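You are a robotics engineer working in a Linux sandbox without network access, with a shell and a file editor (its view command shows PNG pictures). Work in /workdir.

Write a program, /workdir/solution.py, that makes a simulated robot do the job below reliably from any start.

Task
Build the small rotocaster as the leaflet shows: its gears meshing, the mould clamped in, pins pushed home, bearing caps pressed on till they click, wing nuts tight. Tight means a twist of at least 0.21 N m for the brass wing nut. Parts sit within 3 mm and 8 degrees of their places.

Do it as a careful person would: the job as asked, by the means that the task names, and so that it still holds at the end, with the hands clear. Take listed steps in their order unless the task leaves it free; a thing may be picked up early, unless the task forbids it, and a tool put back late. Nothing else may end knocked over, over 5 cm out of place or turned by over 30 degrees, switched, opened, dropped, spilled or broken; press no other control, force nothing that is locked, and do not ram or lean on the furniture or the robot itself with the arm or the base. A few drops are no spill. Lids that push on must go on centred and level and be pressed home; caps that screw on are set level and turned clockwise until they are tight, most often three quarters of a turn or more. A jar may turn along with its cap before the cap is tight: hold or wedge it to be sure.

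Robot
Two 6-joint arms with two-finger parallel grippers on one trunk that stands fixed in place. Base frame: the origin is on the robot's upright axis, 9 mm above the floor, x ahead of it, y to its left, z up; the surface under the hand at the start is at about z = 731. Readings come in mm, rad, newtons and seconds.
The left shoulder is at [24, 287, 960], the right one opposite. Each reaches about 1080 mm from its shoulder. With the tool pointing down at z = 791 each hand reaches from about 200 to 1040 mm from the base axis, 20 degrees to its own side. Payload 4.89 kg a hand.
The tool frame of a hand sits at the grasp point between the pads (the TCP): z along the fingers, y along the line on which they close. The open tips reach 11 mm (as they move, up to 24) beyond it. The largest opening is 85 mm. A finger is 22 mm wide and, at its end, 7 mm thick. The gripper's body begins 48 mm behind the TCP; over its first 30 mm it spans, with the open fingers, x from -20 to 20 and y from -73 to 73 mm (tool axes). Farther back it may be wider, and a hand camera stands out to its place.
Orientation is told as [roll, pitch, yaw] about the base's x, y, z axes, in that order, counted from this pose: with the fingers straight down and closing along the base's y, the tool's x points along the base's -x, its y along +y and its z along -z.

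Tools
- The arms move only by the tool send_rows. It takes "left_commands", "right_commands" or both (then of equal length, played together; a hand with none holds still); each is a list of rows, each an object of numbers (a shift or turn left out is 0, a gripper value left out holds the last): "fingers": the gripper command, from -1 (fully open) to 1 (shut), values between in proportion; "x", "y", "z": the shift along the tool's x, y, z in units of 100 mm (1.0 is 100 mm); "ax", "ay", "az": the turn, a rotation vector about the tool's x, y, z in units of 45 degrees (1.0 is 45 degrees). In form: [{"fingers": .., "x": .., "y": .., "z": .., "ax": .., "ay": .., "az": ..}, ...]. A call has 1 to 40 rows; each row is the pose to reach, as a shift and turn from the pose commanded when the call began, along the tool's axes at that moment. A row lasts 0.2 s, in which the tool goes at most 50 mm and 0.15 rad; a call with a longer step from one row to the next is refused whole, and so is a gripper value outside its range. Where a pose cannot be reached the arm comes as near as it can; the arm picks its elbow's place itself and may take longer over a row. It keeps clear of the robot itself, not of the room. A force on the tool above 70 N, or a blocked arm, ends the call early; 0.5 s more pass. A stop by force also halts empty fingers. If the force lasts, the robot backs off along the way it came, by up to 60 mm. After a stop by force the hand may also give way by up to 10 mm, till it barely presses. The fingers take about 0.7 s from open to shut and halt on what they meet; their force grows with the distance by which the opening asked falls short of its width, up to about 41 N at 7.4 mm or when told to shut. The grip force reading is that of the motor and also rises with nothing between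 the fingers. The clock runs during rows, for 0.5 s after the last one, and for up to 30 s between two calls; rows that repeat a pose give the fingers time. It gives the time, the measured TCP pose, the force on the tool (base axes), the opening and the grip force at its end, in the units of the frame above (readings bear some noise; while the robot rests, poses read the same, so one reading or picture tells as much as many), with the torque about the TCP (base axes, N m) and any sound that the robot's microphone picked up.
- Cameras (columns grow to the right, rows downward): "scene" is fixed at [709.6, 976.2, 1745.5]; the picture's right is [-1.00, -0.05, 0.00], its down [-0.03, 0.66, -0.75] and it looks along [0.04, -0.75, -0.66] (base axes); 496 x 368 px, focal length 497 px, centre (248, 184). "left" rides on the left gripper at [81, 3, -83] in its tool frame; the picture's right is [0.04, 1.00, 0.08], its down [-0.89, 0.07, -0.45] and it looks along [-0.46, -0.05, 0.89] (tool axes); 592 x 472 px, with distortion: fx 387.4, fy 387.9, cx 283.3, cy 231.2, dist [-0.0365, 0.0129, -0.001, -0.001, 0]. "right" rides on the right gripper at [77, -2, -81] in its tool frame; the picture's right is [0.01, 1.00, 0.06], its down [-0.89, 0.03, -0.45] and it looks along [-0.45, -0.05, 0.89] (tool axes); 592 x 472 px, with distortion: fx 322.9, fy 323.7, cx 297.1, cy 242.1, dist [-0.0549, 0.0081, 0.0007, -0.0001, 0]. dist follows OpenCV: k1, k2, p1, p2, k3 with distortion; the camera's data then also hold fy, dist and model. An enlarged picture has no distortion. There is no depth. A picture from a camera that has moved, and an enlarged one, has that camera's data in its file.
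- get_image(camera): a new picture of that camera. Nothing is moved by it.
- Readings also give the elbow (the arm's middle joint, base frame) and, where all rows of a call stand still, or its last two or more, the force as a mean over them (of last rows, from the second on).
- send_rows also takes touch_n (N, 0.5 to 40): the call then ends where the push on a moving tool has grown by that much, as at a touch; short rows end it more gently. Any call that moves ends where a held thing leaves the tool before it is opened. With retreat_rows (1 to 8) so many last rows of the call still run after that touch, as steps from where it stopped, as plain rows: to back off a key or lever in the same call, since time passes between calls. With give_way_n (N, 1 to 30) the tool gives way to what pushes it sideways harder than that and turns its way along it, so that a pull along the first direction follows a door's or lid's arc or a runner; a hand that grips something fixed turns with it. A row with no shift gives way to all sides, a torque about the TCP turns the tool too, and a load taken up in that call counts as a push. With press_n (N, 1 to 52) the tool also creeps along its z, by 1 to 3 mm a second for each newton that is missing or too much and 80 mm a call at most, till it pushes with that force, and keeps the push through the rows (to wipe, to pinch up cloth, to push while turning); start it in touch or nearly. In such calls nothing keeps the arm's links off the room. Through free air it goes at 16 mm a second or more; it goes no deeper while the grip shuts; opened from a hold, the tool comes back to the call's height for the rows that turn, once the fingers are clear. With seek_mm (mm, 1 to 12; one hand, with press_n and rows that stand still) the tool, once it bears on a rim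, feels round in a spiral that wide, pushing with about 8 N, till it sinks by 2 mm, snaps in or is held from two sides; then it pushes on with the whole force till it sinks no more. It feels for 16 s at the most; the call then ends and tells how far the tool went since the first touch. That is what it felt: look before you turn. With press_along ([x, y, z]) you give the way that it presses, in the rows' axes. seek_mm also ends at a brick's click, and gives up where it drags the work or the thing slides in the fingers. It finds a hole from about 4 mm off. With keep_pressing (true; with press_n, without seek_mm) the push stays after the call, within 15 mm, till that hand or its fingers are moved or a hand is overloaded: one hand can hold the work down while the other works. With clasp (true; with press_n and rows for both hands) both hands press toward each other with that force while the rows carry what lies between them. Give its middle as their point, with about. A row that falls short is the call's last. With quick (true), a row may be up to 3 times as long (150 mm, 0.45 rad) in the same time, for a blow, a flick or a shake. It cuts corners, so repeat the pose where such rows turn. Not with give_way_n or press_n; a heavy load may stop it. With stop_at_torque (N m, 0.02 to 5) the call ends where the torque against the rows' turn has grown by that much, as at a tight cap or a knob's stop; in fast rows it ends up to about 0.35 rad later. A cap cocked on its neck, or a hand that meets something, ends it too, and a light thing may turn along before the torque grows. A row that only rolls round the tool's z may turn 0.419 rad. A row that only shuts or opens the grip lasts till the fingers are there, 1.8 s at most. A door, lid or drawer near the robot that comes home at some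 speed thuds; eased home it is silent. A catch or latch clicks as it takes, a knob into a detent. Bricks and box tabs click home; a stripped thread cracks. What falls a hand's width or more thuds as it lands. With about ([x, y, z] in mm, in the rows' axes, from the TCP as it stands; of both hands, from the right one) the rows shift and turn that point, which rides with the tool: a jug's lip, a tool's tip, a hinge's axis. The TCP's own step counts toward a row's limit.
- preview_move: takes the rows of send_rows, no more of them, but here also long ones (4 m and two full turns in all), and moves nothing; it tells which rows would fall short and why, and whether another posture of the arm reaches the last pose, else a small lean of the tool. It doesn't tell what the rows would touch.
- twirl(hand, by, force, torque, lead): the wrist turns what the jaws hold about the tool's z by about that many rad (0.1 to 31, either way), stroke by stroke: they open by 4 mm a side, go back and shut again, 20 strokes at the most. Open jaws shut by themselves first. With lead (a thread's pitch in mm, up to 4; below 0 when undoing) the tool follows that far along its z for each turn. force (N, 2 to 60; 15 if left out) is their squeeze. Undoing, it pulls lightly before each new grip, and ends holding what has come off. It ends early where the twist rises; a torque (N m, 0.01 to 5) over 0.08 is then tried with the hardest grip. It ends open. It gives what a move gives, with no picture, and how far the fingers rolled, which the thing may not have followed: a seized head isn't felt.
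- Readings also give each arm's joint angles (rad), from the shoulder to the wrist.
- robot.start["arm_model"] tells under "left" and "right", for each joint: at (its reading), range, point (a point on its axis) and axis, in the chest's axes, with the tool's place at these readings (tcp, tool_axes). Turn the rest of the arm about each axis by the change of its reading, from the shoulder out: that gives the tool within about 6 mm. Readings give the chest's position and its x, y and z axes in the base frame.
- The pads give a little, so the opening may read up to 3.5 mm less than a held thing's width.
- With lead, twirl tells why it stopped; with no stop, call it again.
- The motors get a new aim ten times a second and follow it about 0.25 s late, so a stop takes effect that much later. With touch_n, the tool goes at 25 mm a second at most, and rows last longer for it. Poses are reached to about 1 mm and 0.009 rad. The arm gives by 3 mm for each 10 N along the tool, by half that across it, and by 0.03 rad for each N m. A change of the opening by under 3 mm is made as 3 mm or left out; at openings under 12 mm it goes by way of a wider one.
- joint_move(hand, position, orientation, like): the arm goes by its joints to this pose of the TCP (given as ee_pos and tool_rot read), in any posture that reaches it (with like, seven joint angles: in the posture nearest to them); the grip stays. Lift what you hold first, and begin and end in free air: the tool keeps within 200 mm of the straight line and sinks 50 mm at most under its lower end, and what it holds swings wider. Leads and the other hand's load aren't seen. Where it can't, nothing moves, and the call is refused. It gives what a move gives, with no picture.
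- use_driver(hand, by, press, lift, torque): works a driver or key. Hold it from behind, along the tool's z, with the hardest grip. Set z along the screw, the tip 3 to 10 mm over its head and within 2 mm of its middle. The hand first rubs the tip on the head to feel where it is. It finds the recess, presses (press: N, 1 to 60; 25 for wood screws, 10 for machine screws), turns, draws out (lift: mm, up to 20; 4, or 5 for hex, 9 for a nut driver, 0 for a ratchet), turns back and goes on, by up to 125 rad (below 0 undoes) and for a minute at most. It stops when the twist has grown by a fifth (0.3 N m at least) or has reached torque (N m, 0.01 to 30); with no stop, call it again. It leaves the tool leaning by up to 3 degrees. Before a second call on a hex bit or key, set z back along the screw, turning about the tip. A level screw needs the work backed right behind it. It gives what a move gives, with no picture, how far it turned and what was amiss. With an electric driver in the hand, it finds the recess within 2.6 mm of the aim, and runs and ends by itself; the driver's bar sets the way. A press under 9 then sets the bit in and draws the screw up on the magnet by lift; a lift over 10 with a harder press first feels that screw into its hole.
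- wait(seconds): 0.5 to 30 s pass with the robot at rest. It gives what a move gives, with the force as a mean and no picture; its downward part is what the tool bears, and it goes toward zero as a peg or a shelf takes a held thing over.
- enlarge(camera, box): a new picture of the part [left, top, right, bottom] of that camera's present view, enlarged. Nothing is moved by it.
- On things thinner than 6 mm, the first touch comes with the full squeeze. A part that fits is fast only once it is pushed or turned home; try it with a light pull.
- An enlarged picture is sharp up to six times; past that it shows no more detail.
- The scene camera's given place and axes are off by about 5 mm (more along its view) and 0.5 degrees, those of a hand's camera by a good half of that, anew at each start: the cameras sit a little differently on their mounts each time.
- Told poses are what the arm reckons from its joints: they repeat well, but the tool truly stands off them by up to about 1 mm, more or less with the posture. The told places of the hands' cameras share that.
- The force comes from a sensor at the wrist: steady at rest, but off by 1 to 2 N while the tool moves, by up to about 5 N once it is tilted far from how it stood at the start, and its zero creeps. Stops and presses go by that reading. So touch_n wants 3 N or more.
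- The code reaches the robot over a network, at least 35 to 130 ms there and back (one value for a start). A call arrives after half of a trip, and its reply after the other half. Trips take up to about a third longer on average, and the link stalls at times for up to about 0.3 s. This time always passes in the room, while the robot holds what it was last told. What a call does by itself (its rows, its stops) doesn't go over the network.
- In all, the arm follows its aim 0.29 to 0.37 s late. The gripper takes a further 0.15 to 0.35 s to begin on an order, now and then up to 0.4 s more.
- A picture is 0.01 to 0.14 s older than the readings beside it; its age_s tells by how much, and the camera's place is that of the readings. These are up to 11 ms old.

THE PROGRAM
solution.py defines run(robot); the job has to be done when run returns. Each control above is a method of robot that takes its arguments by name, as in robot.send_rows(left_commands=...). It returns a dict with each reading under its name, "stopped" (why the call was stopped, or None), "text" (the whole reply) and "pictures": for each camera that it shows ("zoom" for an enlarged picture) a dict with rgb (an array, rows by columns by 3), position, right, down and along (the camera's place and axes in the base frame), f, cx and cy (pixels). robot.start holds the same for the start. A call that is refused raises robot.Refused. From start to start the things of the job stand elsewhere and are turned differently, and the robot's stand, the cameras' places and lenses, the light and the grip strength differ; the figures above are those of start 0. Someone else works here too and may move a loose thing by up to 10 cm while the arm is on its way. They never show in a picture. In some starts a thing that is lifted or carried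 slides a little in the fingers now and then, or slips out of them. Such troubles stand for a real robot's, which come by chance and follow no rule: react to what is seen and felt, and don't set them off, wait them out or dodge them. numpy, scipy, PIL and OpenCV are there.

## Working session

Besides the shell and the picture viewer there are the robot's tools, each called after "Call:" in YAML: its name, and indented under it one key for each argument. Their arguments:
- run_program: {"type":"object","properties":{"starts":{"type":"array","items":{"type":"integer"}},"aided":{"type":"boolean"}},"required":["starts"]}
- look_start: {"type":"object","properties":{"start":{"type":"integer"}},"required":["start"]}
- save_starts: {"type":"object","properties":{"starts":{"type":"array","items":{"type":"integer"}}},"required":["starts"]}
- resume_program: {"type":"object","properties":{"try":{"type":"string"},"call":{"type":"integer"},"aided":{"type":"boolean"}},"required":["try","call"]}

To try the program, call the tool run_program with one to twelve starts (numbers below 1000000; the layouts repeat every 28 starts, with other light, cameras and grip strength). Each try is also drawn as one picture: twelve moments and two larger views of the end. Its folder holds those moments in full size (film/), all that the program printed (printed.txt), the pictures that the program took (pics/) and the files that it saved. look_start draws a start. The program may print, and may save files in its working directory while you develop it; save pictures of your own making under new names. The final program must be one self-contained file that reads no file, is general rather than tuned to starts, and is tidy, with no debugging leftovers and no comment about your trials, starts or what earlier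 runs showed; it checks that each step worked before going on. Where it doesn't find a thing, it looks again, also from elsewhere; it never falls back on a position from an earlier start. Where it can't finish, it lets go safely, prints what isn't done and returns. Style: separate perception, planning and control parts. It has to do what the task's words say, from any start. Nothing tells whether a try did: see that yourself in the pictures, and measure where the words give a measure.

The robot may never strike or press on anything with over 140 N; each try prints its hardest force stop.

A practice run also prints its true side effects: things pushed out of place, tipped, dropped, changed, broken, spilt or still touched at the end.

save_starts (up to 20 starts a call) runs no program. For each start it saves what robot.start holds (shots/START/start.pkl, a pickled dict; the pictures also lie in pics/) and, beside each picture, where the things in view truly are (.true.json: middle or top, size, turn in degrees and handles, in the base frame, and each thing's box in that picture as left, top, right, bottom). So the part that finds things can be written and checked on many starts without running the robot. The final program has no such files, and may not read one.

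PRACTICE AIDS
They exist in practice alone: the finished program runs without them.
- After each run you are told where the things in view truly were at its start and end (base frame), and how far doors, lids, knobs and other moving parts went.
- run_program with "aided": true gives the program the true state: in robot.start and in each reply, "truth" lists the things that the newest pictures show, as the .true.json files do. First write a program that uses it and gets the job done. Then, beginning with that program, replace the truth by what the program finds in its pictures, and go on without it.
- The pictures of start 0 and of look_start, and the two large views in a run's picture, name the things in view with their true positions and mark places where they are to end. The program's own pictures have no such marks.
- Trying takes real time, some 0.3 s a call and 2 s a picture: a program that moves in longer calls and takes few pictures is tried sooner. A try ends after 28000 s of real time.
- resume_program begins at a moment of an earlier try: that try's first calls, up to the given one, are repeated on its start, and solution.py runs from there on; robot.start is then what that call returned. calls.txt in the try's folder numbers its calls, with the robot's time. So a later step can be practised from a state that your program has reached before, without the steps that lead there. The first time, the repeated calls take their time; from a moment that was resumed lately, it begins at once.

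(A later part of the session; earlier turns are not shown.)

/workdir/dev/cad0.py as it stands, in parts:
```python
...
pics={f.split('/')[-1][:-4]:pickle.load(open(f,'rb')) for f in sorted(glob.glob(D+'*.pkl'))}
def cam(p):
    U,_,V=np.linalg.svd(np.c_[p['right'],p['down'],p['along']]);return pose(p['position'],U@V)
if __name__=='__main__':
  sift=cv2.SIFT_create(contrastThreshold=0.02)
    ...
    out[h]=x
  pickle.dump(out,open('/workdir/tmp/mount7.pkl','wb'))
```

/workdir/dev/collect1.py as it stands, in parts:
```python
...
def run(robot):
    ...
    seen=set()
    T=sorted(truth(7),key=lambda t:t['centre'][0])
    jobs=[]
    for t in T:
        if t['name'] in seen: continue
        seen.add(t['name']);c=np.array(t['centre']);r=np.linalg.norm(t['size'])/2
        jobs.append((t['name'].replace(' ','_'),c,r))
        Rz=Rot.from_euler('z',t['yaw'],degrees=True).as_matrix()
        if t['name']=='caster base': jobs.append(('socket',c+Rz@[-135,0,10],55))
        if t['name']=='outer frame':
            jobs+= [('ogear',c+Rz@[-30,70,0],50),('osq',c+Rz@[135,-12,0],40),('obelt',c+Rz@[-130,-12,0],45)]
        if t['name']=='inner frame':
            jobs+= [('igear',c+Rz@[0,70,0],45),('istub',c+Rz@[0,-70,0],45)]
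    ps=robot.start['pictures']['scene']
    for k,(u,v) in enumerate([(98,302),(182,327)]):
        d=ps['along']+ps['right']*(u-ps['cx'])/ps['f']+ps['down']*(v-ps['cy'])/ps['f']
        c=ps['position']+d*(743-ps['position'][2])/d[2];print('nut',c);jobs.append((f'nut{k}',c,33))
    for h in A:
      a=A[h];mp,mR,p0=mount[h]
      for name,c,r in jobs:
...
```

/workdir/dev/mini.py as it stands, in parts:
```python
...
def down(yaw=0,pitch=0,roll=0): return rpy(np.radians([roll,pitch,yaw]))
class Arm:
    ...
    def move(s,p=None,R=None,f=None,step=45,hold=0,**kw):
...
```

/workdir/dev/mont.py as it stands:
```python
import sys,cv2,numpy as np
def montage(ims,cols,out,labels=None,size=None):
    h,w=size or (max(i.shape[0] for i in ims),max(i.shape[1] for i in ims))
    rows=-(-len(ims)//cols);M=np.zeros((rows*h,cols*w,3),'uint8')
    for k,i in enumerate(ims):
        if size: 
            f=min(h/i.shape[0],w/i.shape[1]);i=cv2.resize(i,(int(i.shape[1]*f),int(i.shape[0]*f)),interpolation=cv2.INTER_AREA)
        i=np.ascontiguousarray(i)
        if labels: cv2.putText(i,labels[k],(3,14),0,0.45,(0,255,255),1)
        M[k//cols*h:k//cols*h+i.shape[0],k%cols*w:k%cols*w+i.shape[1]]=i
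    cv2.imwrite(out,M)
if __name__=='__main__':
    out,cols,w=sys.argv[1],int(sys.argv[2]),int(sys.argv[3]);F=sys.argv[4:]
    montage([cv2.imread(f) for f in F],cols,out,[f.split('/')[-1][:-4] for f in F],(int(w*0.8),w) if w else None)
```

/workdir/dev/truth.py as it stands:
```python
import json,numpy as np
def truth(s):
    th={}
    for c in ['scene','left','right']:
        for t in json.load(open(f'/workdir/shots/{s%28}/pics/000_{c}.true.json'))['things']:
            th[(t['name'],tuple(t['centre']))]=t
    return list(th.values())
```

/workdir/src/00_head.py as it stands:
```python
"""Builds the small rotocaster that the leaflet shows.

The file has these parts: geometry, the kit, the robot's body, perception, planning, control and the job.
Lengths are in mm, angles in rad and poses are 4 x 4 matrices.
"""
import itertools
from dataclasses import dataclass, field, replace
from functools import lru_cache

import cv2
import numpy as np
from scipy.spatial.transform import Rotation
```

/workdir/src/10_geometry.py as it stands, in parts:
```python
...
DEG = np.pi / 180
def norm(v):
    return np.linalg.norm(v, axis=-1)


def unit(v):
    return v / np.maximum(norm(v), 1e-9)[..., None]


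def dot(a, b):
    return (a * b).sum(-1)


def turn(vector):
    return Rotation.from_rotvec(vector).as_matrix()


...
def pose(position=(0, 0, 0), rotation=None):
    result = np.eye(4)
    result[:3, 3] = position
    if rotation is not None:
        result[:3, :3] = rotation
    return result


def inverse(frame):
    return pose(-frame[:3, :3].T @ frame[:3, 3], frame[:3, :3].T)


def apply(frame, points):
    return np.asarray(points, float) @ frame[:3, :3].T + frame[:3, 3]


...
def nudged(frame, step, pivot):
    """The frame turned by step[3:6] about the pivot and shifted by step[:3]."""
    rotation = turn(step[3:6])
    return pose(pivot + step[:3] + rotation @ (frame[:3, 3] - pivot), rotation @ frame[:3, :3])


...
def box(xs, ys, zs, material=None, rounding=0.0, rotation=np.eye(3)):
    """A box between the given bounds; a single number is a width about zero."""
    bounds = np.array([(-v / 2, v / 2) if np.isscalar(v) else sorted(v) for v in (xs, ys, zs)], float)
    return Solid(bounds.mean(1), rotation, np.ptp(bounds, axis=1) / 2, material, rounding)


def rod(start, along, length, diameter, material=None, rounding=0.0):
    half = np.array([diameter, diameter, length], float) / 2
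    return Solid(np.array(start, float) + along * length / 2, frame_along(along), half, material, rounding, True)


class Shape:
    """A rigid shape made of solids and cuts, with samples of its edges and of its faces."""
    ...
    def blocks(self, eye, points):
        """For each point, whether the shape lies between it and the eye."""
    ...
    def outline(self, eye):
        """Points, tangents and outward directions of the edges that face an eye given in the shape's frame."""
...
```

```bash
cd /workdir/dev && cat > cad1.py <<'EOF'
from cad0 import *
from truth import truth
from mont import montage
PM=(-1,1)
DIM={
'base':dict(t=18,bx=135,bw=42,bl=88,sw=19,sl=57,hz=36,hd=9,gx=50,gw=19,gl=157,sy=36,sd=9,r=.8,r2=.8),
'upright':dict(h=116,py=18,pd=6,nw=13,nd=12,hz=18,hd=9,r=.8),
'pin':dict(hl=24,d=8,r=1.5,w=18,L=66),
'rest':dict(r=1,w=18,l=156,h=108.8),
'outer':dict(L=208,W=156,H=24,b=16,b2=16,px=15,pd=6,nw=9,nd=16,d=10,z=12,x0=-154,x1=158,x2=178,q=8,c0=116,c1=124,cd=18,ly=93,ld=6,b0=-113,b1=-107,bd=20,k0=-90,k1=-42,kw=10,ky=99,kh=14,r=.8),
'inner':dict(L=140,W=108,H=24,l=112,w=80,fz=10,rl=88,rw=52,sy=47,sd=6,d=8,z=12,y0=-81,y1=102,c1=62,cd=14,r=.8),
'mould':dict(L=86,W=50,H=46,pd=18,pz=23,pl=8,r=2),
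'bar':dict(hy=47,hd=7,r=.8,W=20,L=120,H=12),
'crank':dict(T=20,y0=-72,y1=12,H=22,q=9,ky=-60,kd=20,kx=56,r=.8),
'long':dict(hy=18,hd=6.5,r=1,W=18,L=56,H=16),
'short':dict(hx=15,hd=6.5,r=1,W=16,L=44,H=16),
'nut':dict(d=14,h=7,hd=6.5,t=3.4,x1=14,z1=16,z0=8,x0=10),
}
def solids(k,dim):
    class d: pass
    for n,v in dim.items(): setattr(d,n,v)
    w='w'
    if k=='base': return [box(340,190,(0,d.t),w,d.r2)]+[o for s in PM for o in [box((s*d.bx-d.bw/2,s*d.bx+d.bw/2),d.bl,(d.t,54),w,d.r),box((s*d.bx-d.sw/2,s*d.bx+d.sw/2),d.sl,(d.t,54)),rod((s*d.bx-d.bw/2,0,d.hz),X,d.bw,d.hd),box((s*d.gx-d.gw/2,s*d.gx+d.gw/2),d.gl,(6,d.t)),rod((s*d.bx,d.sy,54),Z,.3,d.sd,w),rod((s*d.bx,-d.sy,54),Z,.3,d.sd,w)]]
    if k=='upright': return [box(18,56,(0,d.h),w,d.r),box(18,d.nw,(d.h-d.nd,d.h),None,d.r),rod((-9,0,d.hz),X,18,d.hd)]+[rod((0,s*d.py,d.h),Z,126-d.h,d.pd,w,1.5) for s in PM]
    if k=='pin': return [box((0,d.hl),d.w,d.w,w,d.r),rod((0,0,0),-X,d.L-d.hl,d.d,w,2)]
    if k=='rest': return [box(d.w,d.l,(0,d.h),w,d.r)]
    if k=='outer': return [box(d.L,d.W,(0,d.H),w,d.r),box(d.L-2*d.b,d.W-2*d.b2,(0,d.H),None,d.r),box(d.nw,(d.W/2-d.b2,d.W/2),(d.H-d.nd,d.H),None,d.r),box(d.nw,(-d.W/2+d.b2,-d.W/2),(d.H-d.nd,d.H),None,d.r),
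        rod((d.x0,0,d.z),X,-d.L/2-d.x0,d.d,w),rod((d.L/2,0,d.z),X,d.x1-d.L/2,d.d,w),box((d.x1,d.x2),d.q,(d.z-d.q/2,d.z+d.q/2),w),rod((d.c0,0,d.z),X,d.c1-d.c0,d.cd,w),rod((-d.c1,0,d.z),X,d.c1-d.c0,d.cd,w),
        rod((d.b1,d.ly,d.z),X,-20-d.b1,d.ld,w),box((d.b0,d.b1),(-5,d.ly+5),(d.z+d.bd/2-1,d.z+d.bd/2),w)]+[box((x-d.kw/2,x+d.kw/2),(d.W/2,d.ky),(d.z-d.kh/2,d.z+d.kh/2),w,.5) for x in (d.k0,d.k1)]+[rod((a*d.px,b*(d.W-d.b2)/2,d.H),Z,34-d.H,d.pd,w,1.5) for a in PM for b in PM]
    if k=='inner': return [box(d.L,d.W,(0,d.H),w,d.r),box(d.l,d.w,(d.fz,d.H),None,d.r),box(d.rl,d.rw,(4,d.fz)),rod((0,d.y0,d.z),Y,-d.W/2-d.y0,d.d,w),rod((0,d.W/2,d.z),Y,d.y1-d.W/2,d.d,w)]+[o for s in PM for o in [rod((0,s*d.W/2,d.z),s*Y,d.c1-d.W/2,d.cd,w),rod((0,s*d.sy,d.H),Z,71.4-d.H,d.sd,w,1)]]
    if k=='mould': return [box(d.L,d.W,(0,d.H),w,d.r),rod((d.L/2,0,d.pz),X,d.pl,d.pd,w,1)]
    if k=='bar' or k=='long': return [box(d.W,d.L,(0,d.H),w,d.r)]+[rod((0,s*d.hy,0),Z,d.H,d.hd) for s in PM]
    if k=='short': return [box(d.L,d.W,(0,d.H),w,d.r)]+[rod((s*d.hx,0,0),Z,d.H,d.hd) for s in PM]
    if k=='crank': return [box((0,d.T),(d.y0,d.y1),d.H,w,d.r),box((0,16),d.q,d.q),rod((d.T,d.ky,0),X,d.kx-d.T,d.kd,w,3)]
    if k=='nut': return [rod((0,0,0),Z,d.h,d.d,w,1),rod((0,0,0),Z,d.h,d.hd)]+[box((s*d.x0,s*d.x1),d.t,(d.z0,d.z1),w,.3) for s in PM]
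NAME={'caster base':'base','caster upright':'upright','locking pin':'pin','loading rest':'rest','outer frame':'outer','inner frame':'inner','trial mould':'mould','clamp bar':'bar','caster crank':'crank','long bearing cap':'long','short bearing cap':'short'}
PRE={'base':['caster_base','socket'],'outer':['outer','ogear','osq','obelt'],'inner':['inner','igear','istub'],'nut':['nut1']}
for n,k in NAME.items(): PRE.setdefault(k,[n.replace(' ','_')])
class V:
    def __init__(s,k):
        p=pics[k];s.k=k;s.h=p['hand'];s.told=cam(p);s.f=p['f'];s.c=np.array([p['cx'],p['cy']])-.5;s.im=p['rgb'].astype('f4');s.own=np.zeros(6);s.bl={}
    def T(s): return nudged(s.told@pose(MT[s.h][:3],turn(MT[s.h][3:])),s.own,s.told[:3,3])
    def proj(s,P):
        q=apply(inverse(s.T()),P);return q[:,:2]/q[:,2:]*s.f+s.c,q[:,2]
    def blur(s,sg):
        sg=2**round(np.log2(max(sg,.7))*2)/2 if 0 else round(max(sg,.8),0) or .8
        if sg not in s.bl: s.bl={sg:cv2.GaussianBlur(s.im,(0,0),sg)}
        return s.bl[sg]
def visible(k,v):
    sh=SH[k];T=PO[k];eye=v.T()[:3,3];P,t,o=sh.outline(apply(inverse(T),eye))
    W=apply(T,P);uv,z=v.proj(W);ok=((uv>3)&(uv<np.array(v.im.shape[1::-1])-4)).all(1)
    P,t,o=P[ok],t[ok],o[ok];ok=~sh.blocks(apply(inverse(T),eye),P+o)
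    return P[ok],t[ok]
def measure(k,v,rng):
    T=PO[k];P,t=visible(k,v)
    if len(P)<3: return None
    W=apply(T,P);tw=t@T[:3,:3].T;uv,z=v.proj(W);d=v.proj(W+tw*.1)[0]-uv;tau=unit(d);nu=tau[:,::-1]*[1,-1]
    rp=max(3,rng*v.f/np.median(z));st=max(.7,rp/10);n=int(rp/st)+2;K=np.arange(-n,n+1)*st
    g=(uv[:,None,None]+K[None,:,None,None]*nu[:,None,None]+np.array([-4,0,4])[None,None,:,None]*d[:,None,None]).astype('f4').reshape(len(P),-1,2)
    pr=cv2.remap(v.blur(st),g,None,cv2.INTER_LINEAR,borderMode=cv2.BORDER_REPLICATE).reshape(len(P),-1,3,3).mean(2)
    m=norm(pr[:,2:]-pr[:,:-2]);c=m[:,1:-1];pk=(c>=m[:,2:])&(c>m[:,:-2]);K=K[2:-2]
    j=(pk*c*np.exp(-(K/rp)**2*1.5)).argmax(1);i=np.arange(len(P));a,b,c=m[i,j],m[i,j+1],m[i,j+2]
    off=K[j]+st*np.clip(.5*(a-c)/np.minimum(a-2*b+c,-1e-6),-1,1);w=pk[i,j]*b**2/(b**2+12**2)
    C=v.T();ray=np.c_[(uv+off[:,None]*nu-v.c)/v.f,np.ones(len(P))]@C[:3,:3].T
    M=unit(np.cross(ray,tw));return P,t,W,M,dot(M,C[:3,3]-W),w
from scipy.spatial import cKDTree
def solve(keys,rng,sig,dims=False,own=False,mount=True):
    idx={};n=0;pri=[];cur=[]
    def add(k,s,c=None):
        nonlocal n;idx[k]=np.arange(n,n+len(s));n+=len(s);pri.extend(s);cur.extend(np.zeros(len(s)) if c is None else c)
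    for h in MT: add(h,np.array([3,3,3,.01,.01,.01])*(1 if mount else 1e-5))
    for k in keys:
        add(k,[3,3,3,.0005,.0005,.1],np.r_[0,0,0,np.cross(Z,PO[k][:3,2])[:2],0])
        if dims: add(k+'d',[1.]*len(DIM[k]))
        for v in VW[k]: add(v.k,np.array([.3]*3+[.0005]*3)*(1 if own else 1e-4),v.own)
    H=np.diag(1/np.array(pri)**2);g=-H@np.array(cur);st={}
    for k in keys:
        if dims: alt=[Shape(solids(k,{**DIM[k],q:DIM[k][q]+.004}),spacing=SP[k]) for q in DIM[k]]
        for v in VW[k]:
            o=measure(k,v,rng)
            if o is None: continue
            P,t,W,M,r,w=o;C=v.T();Jc=-np.c_[M,np.cross(W-C[:3,3],M)]
            J=[np.c_[M,np.cross(W-PO[k][:3,3],M)],np.c_[Jc[:,:3]@C[:3,:3],Jc[:,3:]@C[:3,:3]],Jc];I=[idx[k],idx[v.h],idx[v.k]]
            if dims:
                cols=[]
                for sh in alt:
                    Q,tq,_=sh.outline(apply(inverse(PO[k]),C[:3,3]));dd,j=cKDTree(np.c_[Q,abs(tq)*5]).query(np.c_[P,abs(t)*5])
                    col=dot((Q[j]-P)@PO[k][:3,:3].T,M)/.004;cols.append(np.where(abs(col)<2,col,0))
                J.append(np.array(cols).T);I.append(idx[k+'d'])
            J=np.hstack(J);I=np.concatenate(I);st.setdefault(k,[]).extend(abs(r[w>.5]));w=w/(1+(r/sig)**2)**2/max(sig,.3)**2
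            H[np.ix_(I,I)]+=J.T@(J*w[:,None]);g[I]+=J.T@(w*r)
    x=np.linalg.solve(H,g)
    for h in MT: MT[h]=MT[h]+x[idx[h]]
    for k in keys:
        PO[k]=nudged(PO[k],x[idx[k]],PO[k][:3,3])
        for v in VW[k]: v.own=v.own+x[idx[v.k]]
        if dims:
            for q,dx in zip(DIM[k],x[idx[k+'d']]): DIM[k][q]+=dx
            SH[k]=Shape(solids(k,DIM[k]),spacing=SP[k])
    print(rng,{k:round(float(np.median(s)),2) for k,s in st.items()})
def draw(k,v):
    im=v.im[...,::-1].astype('u1').copy();P,_=visible(k,v)
    for u in v.proj(apply(PO[k],P))[0]: cv2.circle(im,tuple((u*16).astype(int)),14,(255,0,255),-1,cv2.LINE_AA,4)
    return im
SP={k:2 for k in DIM};SP.update(base=4,outer=3,rest=4,nut=1)
SH={k:Shape(solids(k,DIM[k]),spacing=SP[k]) for k in DIM}
VW={k:[V(n) for n in pics if any(n.startswith(p) for p in PRE[k])] for k in DIM}
MT={'left':np.zeros(6),'right':pickle.load(open('/workdir/tmp/mount7.pkl','rb'))['right']}
PO={}
for t in sorted(truth(7),key=lambda t:t['centre'][0]):
    k=NAME[t['name']]
    if k in PO: continue
    yaw=t['yaw']+{'pin':180,'crank':180}.get(k,0);R=turn(Z*yaw*DEG);PO[k]=pose(t['centre']-R@SH[k].centre,R)
PO['nut']=pose([739,380,737],turn(Z*-52*DEG))
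def store(): pickle.dump((DIM,PO,MT,{v.k:v.own for k in VW for v in VW[k]}),open('/workdir/tmp/cad.pkl','wb'))
def load():
    a,b,c,d=pickle.load(open('/workdir/tmp/cad.pkl','rb'));DIM.update(a);PO.update(b);MT.update(c)
    for k in VW:
        SH[k]=Shape(solids(k,DIM[k]),spacing=SP[k])
        for v in VW[k]: v.own=d[v.k]
def show():
    for h in MT: print(h,MT[h][:3].round(2),(MT[h][3:]/DEG).round(3))
    for k in DIM: print(k,apply(PO[k],SH[k].centre).round(1),round(PO[k][2,3]+SH[k].low[2],2),{q:round(float(x),2) for q,x in DIM[k].items()})
if __name__=='__main__':
    K=['long','short','bar','mould','rest','pin','crank']
    for rng in [6,6,4,3,2]: solve(K,rng,rng/2)
    for rng in [2,2,1.5,1,1]: solve(K,rng,rng/3,dims=True)
    show();store()
    L=[('base',0),('base',3),('upright',4),('outer',19),('outer',23),('inner',9),('inner',12),('nut',0),('crank',5)]
    montage([draw(k,VW[k][i]) for k,i in L],3,'/workdir/tmp/a.png',[VW[k][i].k for k,i in L])
EOF
sed -i 's/s.im=p\[.rgb.\].astype(.f4.)/s.im=p["rgb"]/; s/if sg not in s.bl: s.bl=.*/return cv2.GaussianBlur(s.im.astype("f4"),(0,0),sg)/' cad1.py; time python3 cad1.py
```

```text
6 {'long': 1.07, 'short': 0.39, 'bar': 0.49, 'mould': 0.41, 'rest': 0.54, 'pin': 1.11, 'crank': 3.08}
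6 {'long': 0.31, 'short': 0.19, 'bar': 0.18, 'mould': 0.21, 'rest': 0.12, 'pin': 0.53, 'crank': 3.02}
4 {'long': 0.21, 'short': 0.21, 'bar': 0.18, 'mould': 0.23, 'rest': 0.14, 'pin': 0.39, 'crank': 2.13}
3 {'long': 0.2, 'short': 0.21, 'bar': 0.18, 'mould': 0.22, 'rest': 0.15, 'pin': 0.33, 'crank': 1.47}
2 {'long': 0.18, 'short': 0.2, 'bar': 0.17, 'mould': 0.19, 'rest': 0.15, 'pin': 0.24, 'crank': 1.04}
2 {'long': 0.18, 'short': 0.19, 'bar': 0.17, 'mould': 0.18, 'rest': 0.15, 'pin': 0.21, 'crank': 1.04}
2 {'long': 0.12, 'short': 0.15, 'bar': 0.13, 'mould': 0.13, 'rest': 0.11, 'pin': 0.18, 'crank': 1.03}
1.5 {'long': 0.12, 'short': 0.14, 'bar': 0.12, 'mould': 0.13, 'rest': 0.12, 'pin': 0.16, 'crank': 0.66}
1 {'long': 0.11, 'short': 0.12, 'bar': 0.11, 'mould': 0.13, 'rest': 0.11, 'pin': 0.12, 'crank': 0.47}
1 {'long': 0.1, 'short': 0.12, 'bar': 0.11, 'mould': 0.12, 'rest': 0.11, 'pin': 0.11, 'crank': 0.48}
left [ 0.74 -3.52  8.78] [ 0.042 -0.197 -0.281]
right [ 1.79 -0.26  2.31] [ 0.11  -0.305 -0.202]
base [896. -66. 764.] 736.85 {'t': 18.0, 'bx': 135.0, 'bw': 42.0, 'bl': 88.0, 'sw': 19.0, 'sl': 57.0, 'hz': 36.0, 'hd': 9.0, 'gx': 50.0, 'gw': 19.0, 'gl': 157.0, 'sy': 36.0, 'sd': 9.0, 'r': 0.8, 'r2': 0.8}
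upright [ 626. -239.  800.] 737.0 {'h': 116.0, 'py': 18.0, 'pd': 6.0, 'nw': 13.0, 'nd': 12.0, 'hz': 18.0, 'hd': 9.0, 'r': 0.8}
pin [747.6  63.1 745.1] 736.13 {'hl': 25.64, 'd': 7.87, 'r': 2.03, 'w': 17.87, 'L': 65.18}
rest [ 850.5 -371.5  790.8] 736.83 {'r': 0.84, 'w': 17.93, 'l': 155.27, 'h': 107.91}
outer [840. 240. 754.] 737.0 {'L': 208.0, 'W': 156.0, 'H': 24.0, 'b': 16.0, 'b2': 16.0, 'px': 15.0, 'pd': 6.0, 'nw': 9.0, 'nd': 16.0, 'd': 10.0, 'z': 12.0, 'x0': -154.0, 'x1': 158.0, 'x2': 178.0, 'q': 8.0, 'c0': 116.0, 'c1': 124.0, 'cd': 18.0, 'ly': 93.0, 'ld': 6.0, 'b0': -113.0, 'b1': -107.0, 'bd': 20.0, 'k0': -90.0, 'k1': -42.0, 'kw': 10.0, 'ky': 99.0, 'kh': 14.0, 'r': 0.8}
inner [ 703. -357.  772.] 736.3 {'L': 140.0, 'W': 108.0, 'H': 24.0, 'l': 112.0, 'w': 80.0, 'fz': 10.0, 'rl': 88.0, 'rw': 52.0, 'sy': 47.0, 'sd': 6.0, 'd': 8.0, 'z': 12.0, 'y0': -81.0, 'y1': 102.0, 'c1': 62.0, 'cd': 14.0, 'r': 0.8}
mould [ 646.9 -577.6  759.6] 737.38 {'L': 85.72, 'W': 49.85, 'H': 44.42, 'pd': 17.21, 'pz': 21.99, 'pl': 8.04, 'r': 0.96}
bar [ 664.8 -144.6  742.4] 736.82 {'hy': 46.93, 'hd': 7.68, 'r': 0.11, 'W': 19.77, 'L': 119.47, 'H': 11.16}
crank [840.9 376.3 743.9] 732.93 {'T': 20.01, 'y0': -71.46, 'y1': 11.34, 'H': 21.96, 'q': 8.69, 'ky': -59.76, 'kd': 20.09, 'kx': 55.46, 'r': 1.25}
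long [647.7  18.2 744.1] 736.52 {'hy': 17.79, 'hd': 6.89, 'r': 0.55, 'W': 17.75, 'L': 55.14, 'H': 15.14}
short [708.8 -30.1 744.3] 736.62 {'hx': 14.97, 'hd': 6.88, 'r': 0.71, 'W': 16.16, 'L': 43.98, 'H': 15.27}
nut [739. 380. 745.] 737.0 {'d': 14.0, 'h': 7.0, 'hd': 6.5, 't': 3.4, 'x1': 14.0, 'z1': 16.0, 'z0': 8.0, 'x0': 10.0}
real	0m5.849s
user	0m5.277s
sys	0m0.760s
```

View /workdir/tmp/a.png

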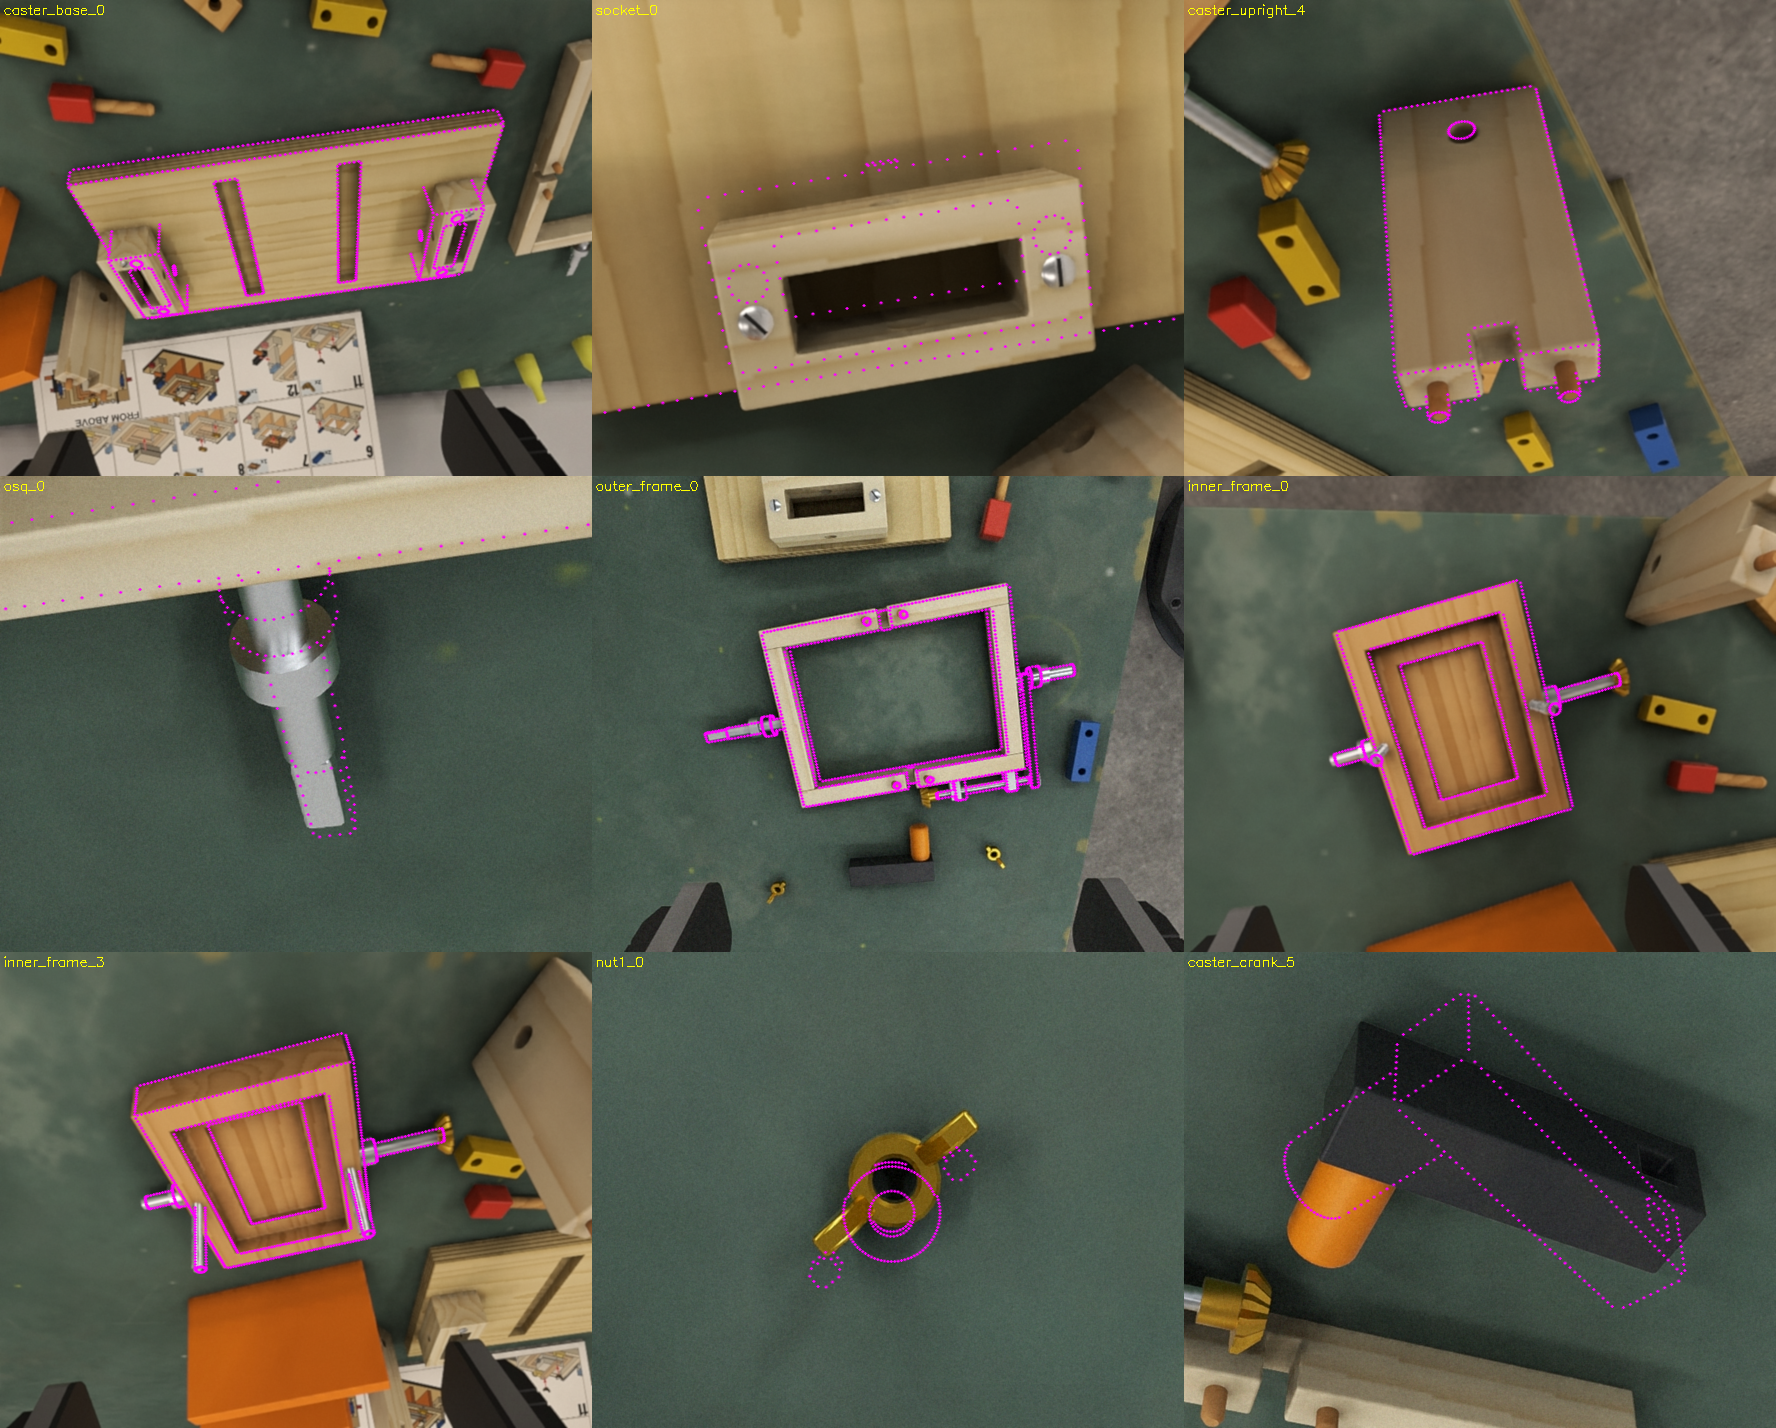

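```bash
cd /workdir/dev && python3 - <<'EOF'
s=open('cad1.py').read()
s=s.replace("bx=135","bx=142").replace("b=16,b2=16","b=18,b2=16").replace("c0=116,c1=124","c0=124,c1=132").replace("'crank':180","'crank':203")
s=s.replace("    P,t,o=P[ok],t[ok],o[ok];","    ok&=P[:,2]>sh.low[2]+1.2\n    P,t,o=P[ok],t[ok],o[ok];")
s=s.replace("add(k+'d',[1.]*len(DIM[k]))","add(k+'d',[1e-4 if q in FIX.get(k,'').split() else 1. for q in DIM[k]])")
s=s.replace("PO={}","PO={};FIX={'long':'hy H','short':'hx H','bar':'hy H','mould':'H','rest':'h l','crank':'y0 y1 H','outer':'H','inner':'H L','nut':'h'}")
s=s.replace("pose([739,380,737]","pose([734.5,380.5,737]")
s=s[:s.index("if __name__")]+'''if __name__=='__main__':
    MT['left']=np.r_[.6,-3.1,5.8,0,-.003,-.004]
    K=list(DIM)
    for rng in [6,6,4,3,2]: solve(K,rng,rng/2)
    for rng in [3,3,2,2,1.5,1,1,1]: solve(K,rng,rng/3,dims=True)
    show()
    for rng in [1,.7,.7,.7,.5]: solve(K,rng,rng/3,dims=True,own=True)
    show();store()
    O=np.array([v.own for k in VW for v in VW[k]]);print(O.std(0))
    L=[('base',5),('outer',19),('outer',9),('outer',0),('inner',3),('inner',20),('nut',3),('crank',5),('upright',3)]
    montage([draw(k,VW[k][i]) for k,i in L],3,'/workdir/tmp/a.png',[VW[k][i].k for k,i in L])
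'''
open('cad1.py','w').write(s)
EOF
time python3 cad1.py | tail -36 | tr -d "'"
```

```text
1 {base: 0.16, upright: 0.16, pin: 0.09, rest: 0.14, outer: 0.17, inner: 0.13, mould: 0.16, bar: 0.11, crank: 0.08, long: 0.13, short: 0.14, nut: 0.18}
left [ 0.59 -2.69  5.42] [ 0.068 -0.209 -0.013]
right [ 1.16 -0.2   1.74] [ 0.085 -0.159 -0.245]
base [895.3 -65.4 763.3] 736.19 {t: 19.67, bx: 144.81, bw: 42.47, bl: 87.7, sw: 18.53, sl: 56.92, hz: 38.33, hd: 7.02, gx: 49.98, gw: 19.07, gl: 156.12, sy: 36.22, sd: 7.78, r: 0.36, r2: -0.66}
upright [ 625.7 -239.1  799.3] 736.32 {h: 115.83, py: 18.01, pd: 5.85, nw: 10.73, nd: 11.05, hz: 21.47, hd: 9.45, r: 1.29}
pin [747.6  63.2 745.2] 736.16 {hl: 26.1, d: 7.98, r: 2.04, w: 18.14, L: 66.01}
rest [ 850.4 -371.5  790.7] 736.34 {r: 1.24, w: 17.9, l: 156.0, h: 108.8}
outer [839.8 239.  753. ] 736.03 {L: 209.89, W: 159.63, H: 24.0, b: 16.15, b2: 16.03, px: 14.99, pd: 6.05, nw: 9.21, nd: 16.15, d: 9.5, z: 12.41, x0: -155.84, x1: 156.46, x2: 175.5, q: 7.2, c0: 126.74, c1: 134.87, cd: 17.75, ly: 92.58, ld: 5.68, b0: -117.58, b1: -109.9, bd: 20.79, k0: -91.82, k1: -41.98, kw: 9.87, ky: 99.72, kh: 13.64, r: 0.23}
inner [ 703.2 -360.3  771.8] 736.07 {L: 140.0, W: 107.71, H: 24.0, l: 111.93, w: 79.94, fz: 11.77, rl: 87.88, rw: 51.89, sy: 46.91, sd: 5.88, d: 7.31, z: 12.46, y0: -82.1, y1: 100.49, c1: 62.97, cd: 15.96, r: 0.22}
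mould [ 646.8 -577.5  759. ] 736.03 {L: 85.82, W: 50.02, H: 46.0, pd: 17.24, pz: 23.45, pl: 8.02, r: 1.07}
bar [ 664.8 -144.6  742. ] 736.04 {hy: 47.0, hd: 7.68, r: -0.23, W: 19.59, L: 119.51, H: 12.0}
crank [839.  377.4 747.2] 736.23 {T: 22.14, y0: -72.0, y1: 12.0, H: 22.0, q: 9.65, ky: -59.85, kd: 18.09, kx: 56.03, r: 1.26}
long [647.7  18.2 744. ] 735.97 {hy: 18.0, hd: 7.01, r: 0.63, W: 18.01, L: 55.85, H: 16.0}
short [708.8 -30.1 744. ] 735.95 {hx: 15.0, hd: 6.89, r: 0.36, W: 15.96, L: 44.0, H: 16.0}
nut [734.6 380.6 743.7] 736.28 {d: 13.65, h: 7.0, hd: 6.68, t: 3.25, x1: 14.21, z1: 14.92, z0: 8.63, x0: 9.27}
1 {base: 0.16, upright: 0.16, pin: 0.08, rest: 0.13, outer: 0.16, inner: 0.13, mould: 0.15, bar: 0.11, crank: 0.08, long: 0.13, short: 0.14, nut: 0.17}
0.7 {base: 0.14, upright: 0.1, pin: 0.04, rest: 0.08, outer: 0.12, inner: 0.08, mould: 0.07, bar: 0.05, crank: 0.06, long: 0.08, short: 0.06, nut: 0.11}
0.7 {base: 0.13, upright: 0.08, pin: 0.03, rest: 0.06, outer: 0.1, inner: 0.08, mould: 0.06, bar: 0.05, crank: 0.06, long: 0.08, short: 0.05, nut: 0.09}
0.7 {base: 0.12, upright: 0.08, pin: 0.03, rest: 0.06, outer: 0.1, inner: 0.08, mould: 0.06, bar: 0.05, crank: 0.06, long: 0.07, short: 0.05, nut: 0.08}
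0.5 {base: 0.12, upright: 0.07, pin: 0.03, rest: 0.06, outer: 0.09, inner: 0.07, mould: 0.06, bar: 0.05, crank: 0.06, long: 0.06, short: 0.05, nut: 0.07}
left [ 0.53 -2.69  5.3 ] [ 0.087 -0.2   -0.012]
right [ 1.12 -0.2   1.61] [ 0.092 -0.148 -0.245]
base [895.4 -65.2 762.9] 735.77 {t: 19.67, bx: 145.11, bw: 42.12, bl: 87.74, sw: 18.85, sl: 56.91, hz: 38.37, hd: 7.34, gx: 50.05, gw: 19.1, gl: 156.41, sy: 36.39, sd: 7.88, r: 0.04, r2: -1.25}
upright [ 625.8 -239.2  799.1] 736.12 {h: 116.11, py: 17.99, pd: 5.95, nw: 10.94, nd: 11.01, hz: 21.6, hd: 9.32, r: 1.26}
pin [747.6  63.2 745.2] 736.13 {hl: 26.06, d: 8.01, r: 2.17, w: 18.13, L: 65.98}
rest [ 850.4 -371.5  790.8] 736.42 {r: 1.28, w: 17.85, l: 156.0, h: 108.8}
outer [839.8 238.8 752.7] 735.72 {L: 210.09, W: 159.99, H: 24.0, b: 16.19, b2: 16.09, px: 14.98, pd: 6.01, nw: 9.22, nd: 16.3, d: 9.81, z: 12.45, x0: -155.97, x1: 156.02, x2: 175.56, q: 7.23, c0: 126.84, c1: 134.97, cd: 17.89, ly: 92.77, ld: 5.68, b0: -117.8, b1: -109.96, bd: 20.85, k0: -91.96, k1: -41.63, kw: 9.99, ky: 99.95, kh: 13.44, r: 0.35}
inner [ 703.2 -360.3  771.6] 735.94 {L: 140.0, W: 107.83, H: 24.0, l: 112.07, w: 80.1, fz: 11.76, rl: 87.99, rw: 51.93, sy: 46.95, sd: 5.99, d: 7.61, z: 12.44, y0: -82.14, y1: 100.48, c1: 63.06, cd: 15.97, r: 0.1}
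mould [ 646.8 -577.5  759. ] 735.96 {L: 85.78, W: 49.93, H: 46.0, pd: 17.4, pz: 23.62, pl: 8.06, r: 0.82}
bar [ 664.7 -144.6  742.2] 736.18 {hy: 47.0, hd: 7.72, r: 0.38, W: 19.9, L: 119.84, H: 12.0}
crank [839.1 377.4 747.1] 736.1 {T: 22.16, y0: -72.0, y1: 12.0, H: 22.0, q: 9.74, ky: -59.91, kd: 18.12, kx: 56.02, r: 1.25}
long [647.7  18.2 743.8] 735.82 {hy: 18.0, hd: 6.99, r: 0.57, W: 18.01, L: 55.85, H: 16.0}
short [708.7 -30.1 743.9] 735.94 {hx: 15.0, hd: 6.89, r: 0.13, W: 15.86, L: 43.83, H: 16.0}
nut [734.6 380.6 743.5] 736.08 {d: 13.8, h: 7.0, hd: 6.58, t: 3.44, x1: 14.22, z1: 14.8, z0: 8.87, x0: 9.26}
[1.20529465e-01 1.16851742e-01 1.04789442e-01 1.02380257e-04
 9.94859568e-05 9.38372967e-05]
real	1m15.179s
user	1m23.101s
sys	0m0.100s
```

View /workdir/tmp/a.png

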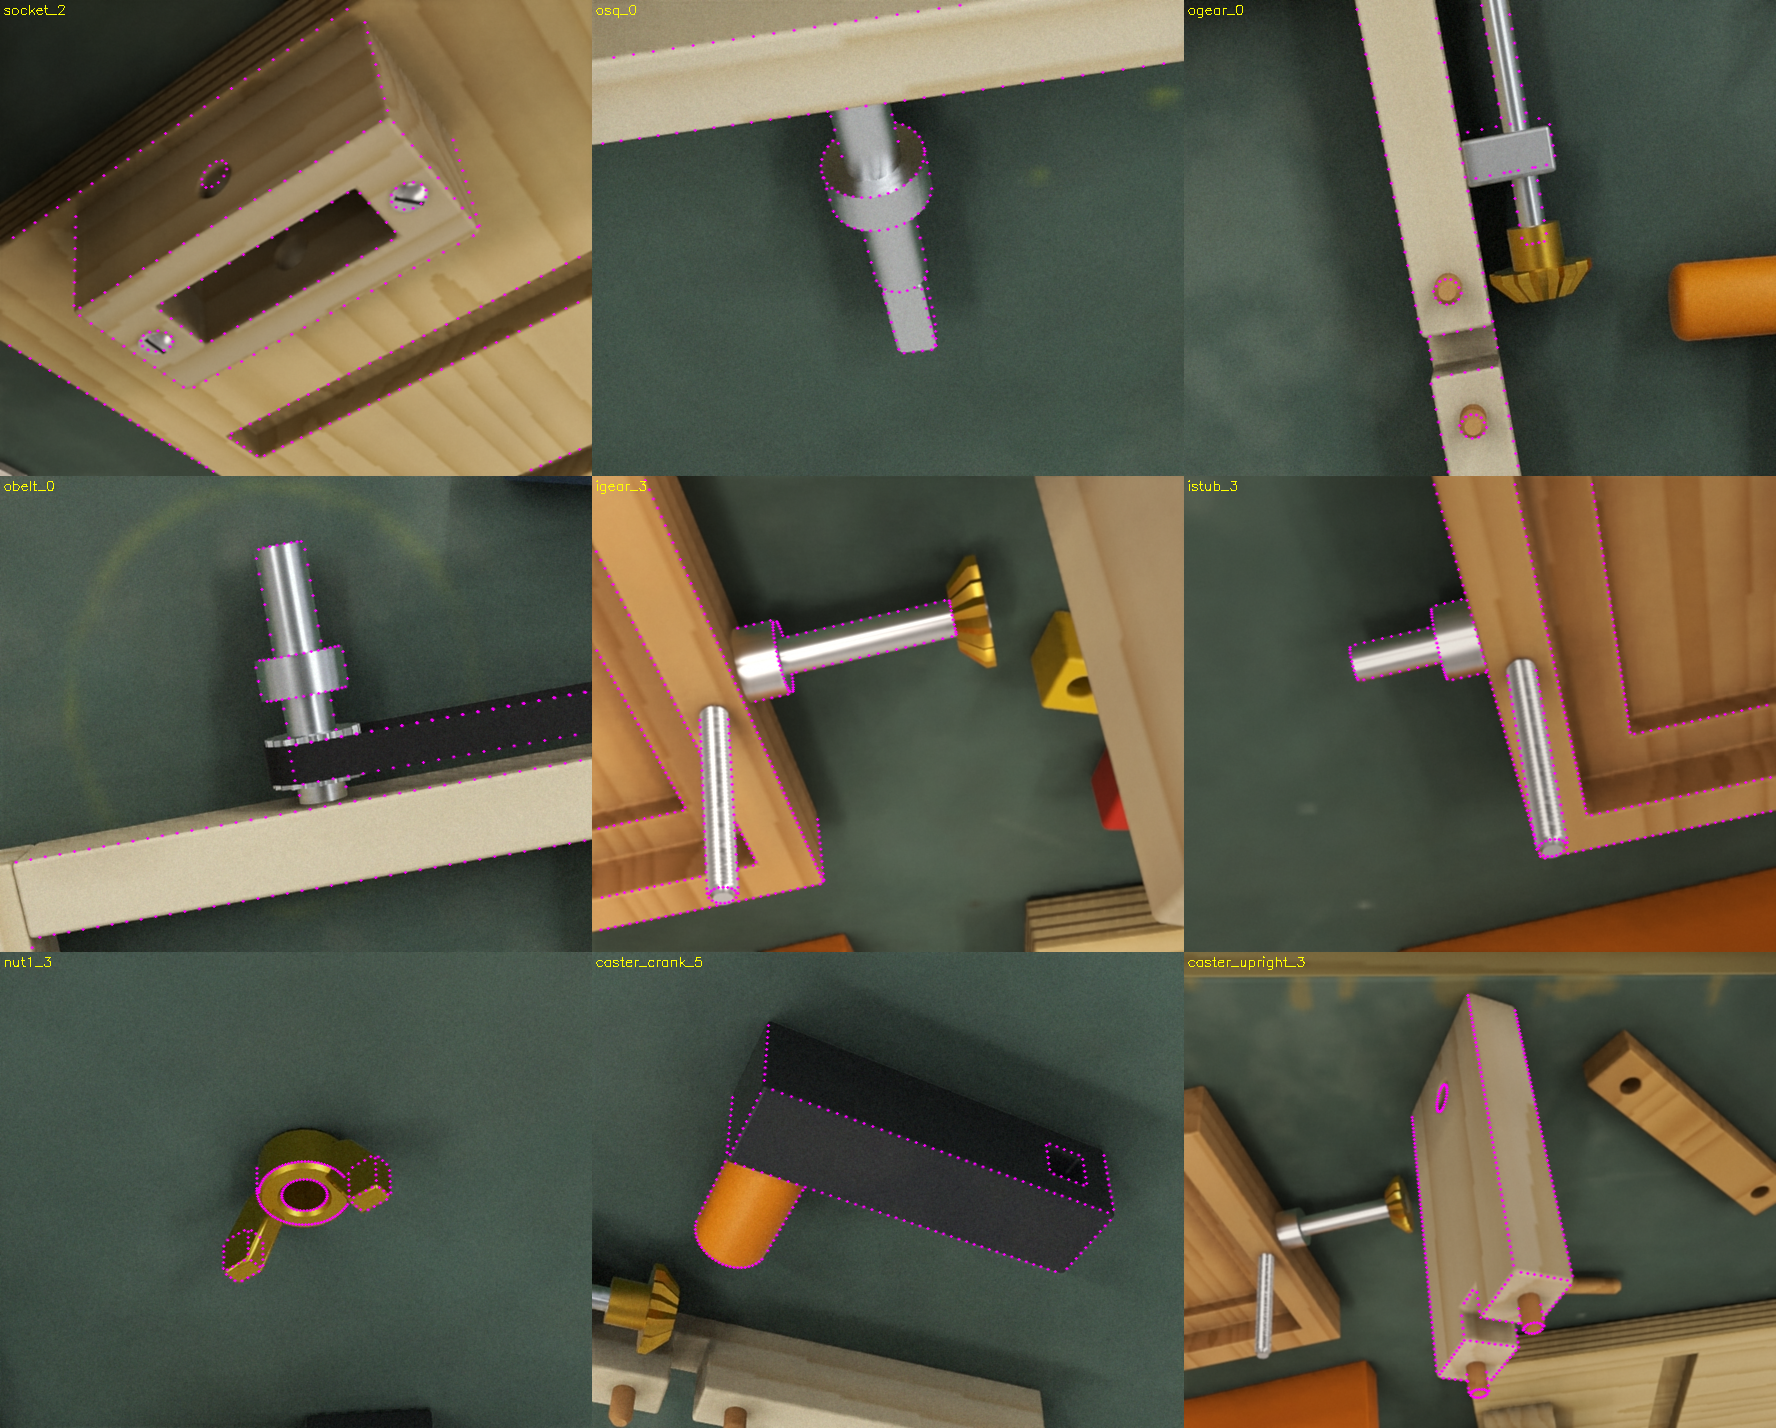

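```bash
cd /workdir
cat > dev/collect2.py <<'EOF'
import sys; sys.path.insert(0,'/workdir/dev')
from mini import *
def both(robot,A,G,hold=2,f=None):
    n=1;D={}
    for h,(p,R) in G.items():
        a=A[h];d=a.R.T@(p-a.p);w=Rot.from_matrix(a.R.T@R).as_rotvec();D[h]=d,w
        n=int(max(n,np.ceil(np.linalg.norm(d)/45),np.ceil(np.linalg.norm(w)/0.14)));a.p,a.R=np.array(p,float),R
    r=robot.send_rows(**{h+'_commands':[dict(zip(['x','y','z','ax','ay','az'],map(float,np.r_[d*t/100,w*t/(np.pi/4)]))) for t in list(np.arange(1,n+1)/n)+[1]*hold] for h,(d,w) in D.items()})
    if r['stopped']: print(r['stopped'])
    for a in A.values(): a.last=r
    return r
def run(robot):
    A={h:Arm(robot,h) for h in ['left','right']}
    mount={}
    for h,a in A.items():
        p=robot.start['pictures'][h];C=np.c_[p['right'],p['down'],p['along']]
        mount[h]=(a.R.T@(p['position']-a.p),a.R.T@C,p)
    out=[]
    def shot(h):
        H,W=mount[h][2]['rgb'].shape[:2]
        pic=robot.enlarge(camera=h,box=[0,0,W,H])['pictures']['zoom'];pic['hand']=h;pic['mount']=mount[h][:2];pic['read']={k:v for k,v in A[h].last.items() if k not in('text','pictures')};return pic
    for x,pitch,ys in [(680,10,[130,390,650]),(760,-15,[650,390,130])]:
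        for y in ys:
            R=down(0,pitch)
            both(robot,A,{h:(np.array([x,y-780*(h=='right'),1180])-R@mount[h][0],R) for h in A})
            out+=[shot(h) for h in A]
    pickle.dump(out,open('survey.pkl','wb'))
    if abs(robot.start['pictures']['left']['f']-375.1)<.01:
        out=[]
        both(robot,A,{'left':([560,330,1050],down()),'right':([600,-250,1000],down())})
        Rl=Rot.from_euler('z',-90,degrees=True).as_matrix()@down(0,-62)
        both(robot,A,{'left':([600,130,1120],Rl)})
        for yaw,f in [(0,-1),(90,-1),(90,0),(90,.55),(90,1),(45,.55)]:
            A['right'].move(R=down(yaw),f=f,hold=8);A['left'].last=A['right'].last
            out+=[shot('left'),shot('right')]
            pic=robot.enlarge(camera='left',box=[180,60,400,236])['pictures']['zoom'];pic['read']=out[-1]['read'];pic['hand']='left';out.append(pic)
        pickle.dump(out,open('grip.pkl','wb'))
EOF
cp dev/collect2.py solution.py
```

```text
(no output)
```

Call:
run_program:
  starts: [7]
  aided: true

```text
start 7: the program ran to its end; ended at 47 s after 44 calls; force stops 0; side effects: none; picture: runs/007_start7/film.png
truly, at the start (base frame, mm): caster base middle [896.0, -66.0, 764.0], turned 94.0 degrees; caster upright middle [626.0, -239.0, 800.0], turned -114.0 degrees; locking pin middle [748.0, 63.0, 746.0], turned -101.0 degrees; loading rest middle [973.0, -387.0, 791.0], turned 21.0 degrees; caster upright middle [961.0, -270.0, 800.0], turned 124.0 degrees; locking pin middle [757.0, -196.0, 746.0], turned -100.0 degrees; loading rest middle [851.0, -372.0, 791.0], turned 13.0 degrees; outer frame middle [840.0, 240.0, 754.0], turned 10.0 degrees; inner frame middle [703.0, -357.0, 772.0], turned 11.0 degrees; trial mould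 middle [647.0, -578.0, 760.0], turned 102.0 degrees; clamp bar middle [665.0, -145.0, 743.0], turned -44.0 degrees; caster crank middle [839.0, 377.0, 748.0], turned 67.0 degrees; long bearing cap middle [658.0, 275.0, 745.0], turned -4.0 degrees; long bearing cap middle [648.0, 18.0, 745.0], turned -10.0 degrees; short bearing cap middle [709.0, -30.0, 745.0], turned -101.0 degrees; short bearing cap middle [711.0, -227.0, 745.0], turned 73.0 degrees
truly, at the end (base frame, mm): caster base middle [896.0, -66.0, 764.0], turned 94.0 degrees; caster upright middle [626.0, -239.0, 800.0], turned -114.0 degrees; locking pin middle [748.0, 63.0, 746.0], turned -101.0 degrees; loading rest middle [973.0, -387.0, 791.0], turned 21.0 degrees; caster upright middle [961.0, -270.0, 800.0], turned 124.0 degrees; locking pin middle [757.0, -196.0, 746.0], turned -100.0 degrees; loading rest middle [851.0, -372.0, 791.0], turned 13.0 degrees; outer frame middle [840.0, 240.0, 754.0], turned 10.0 degrees; inner frame middle [703.0, -357.0, 772.0], turned 11.0 degrees; trial mould middle [647.0, -578.0, 760.0], turned 102.0 degrees; clamp bar middle [665.0, -145.0, 743.0], turned -44.0 degrees; caster crank middle [839.0, 377.0, 748.0], turned 67.0 degrees; long bearing cap middle [658.0, 275.0, 745.0], turned -4.0 degrees; long bearing cap middle [648.0, 18.0, 745.0], turned -10.0 degrees; short bearing cap middle [709.0, -30.0, 745.0], turned -101.0 degrees; short bearing cap middle [711.0, -227.0, 745.0], turned 73.0 degrees
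```

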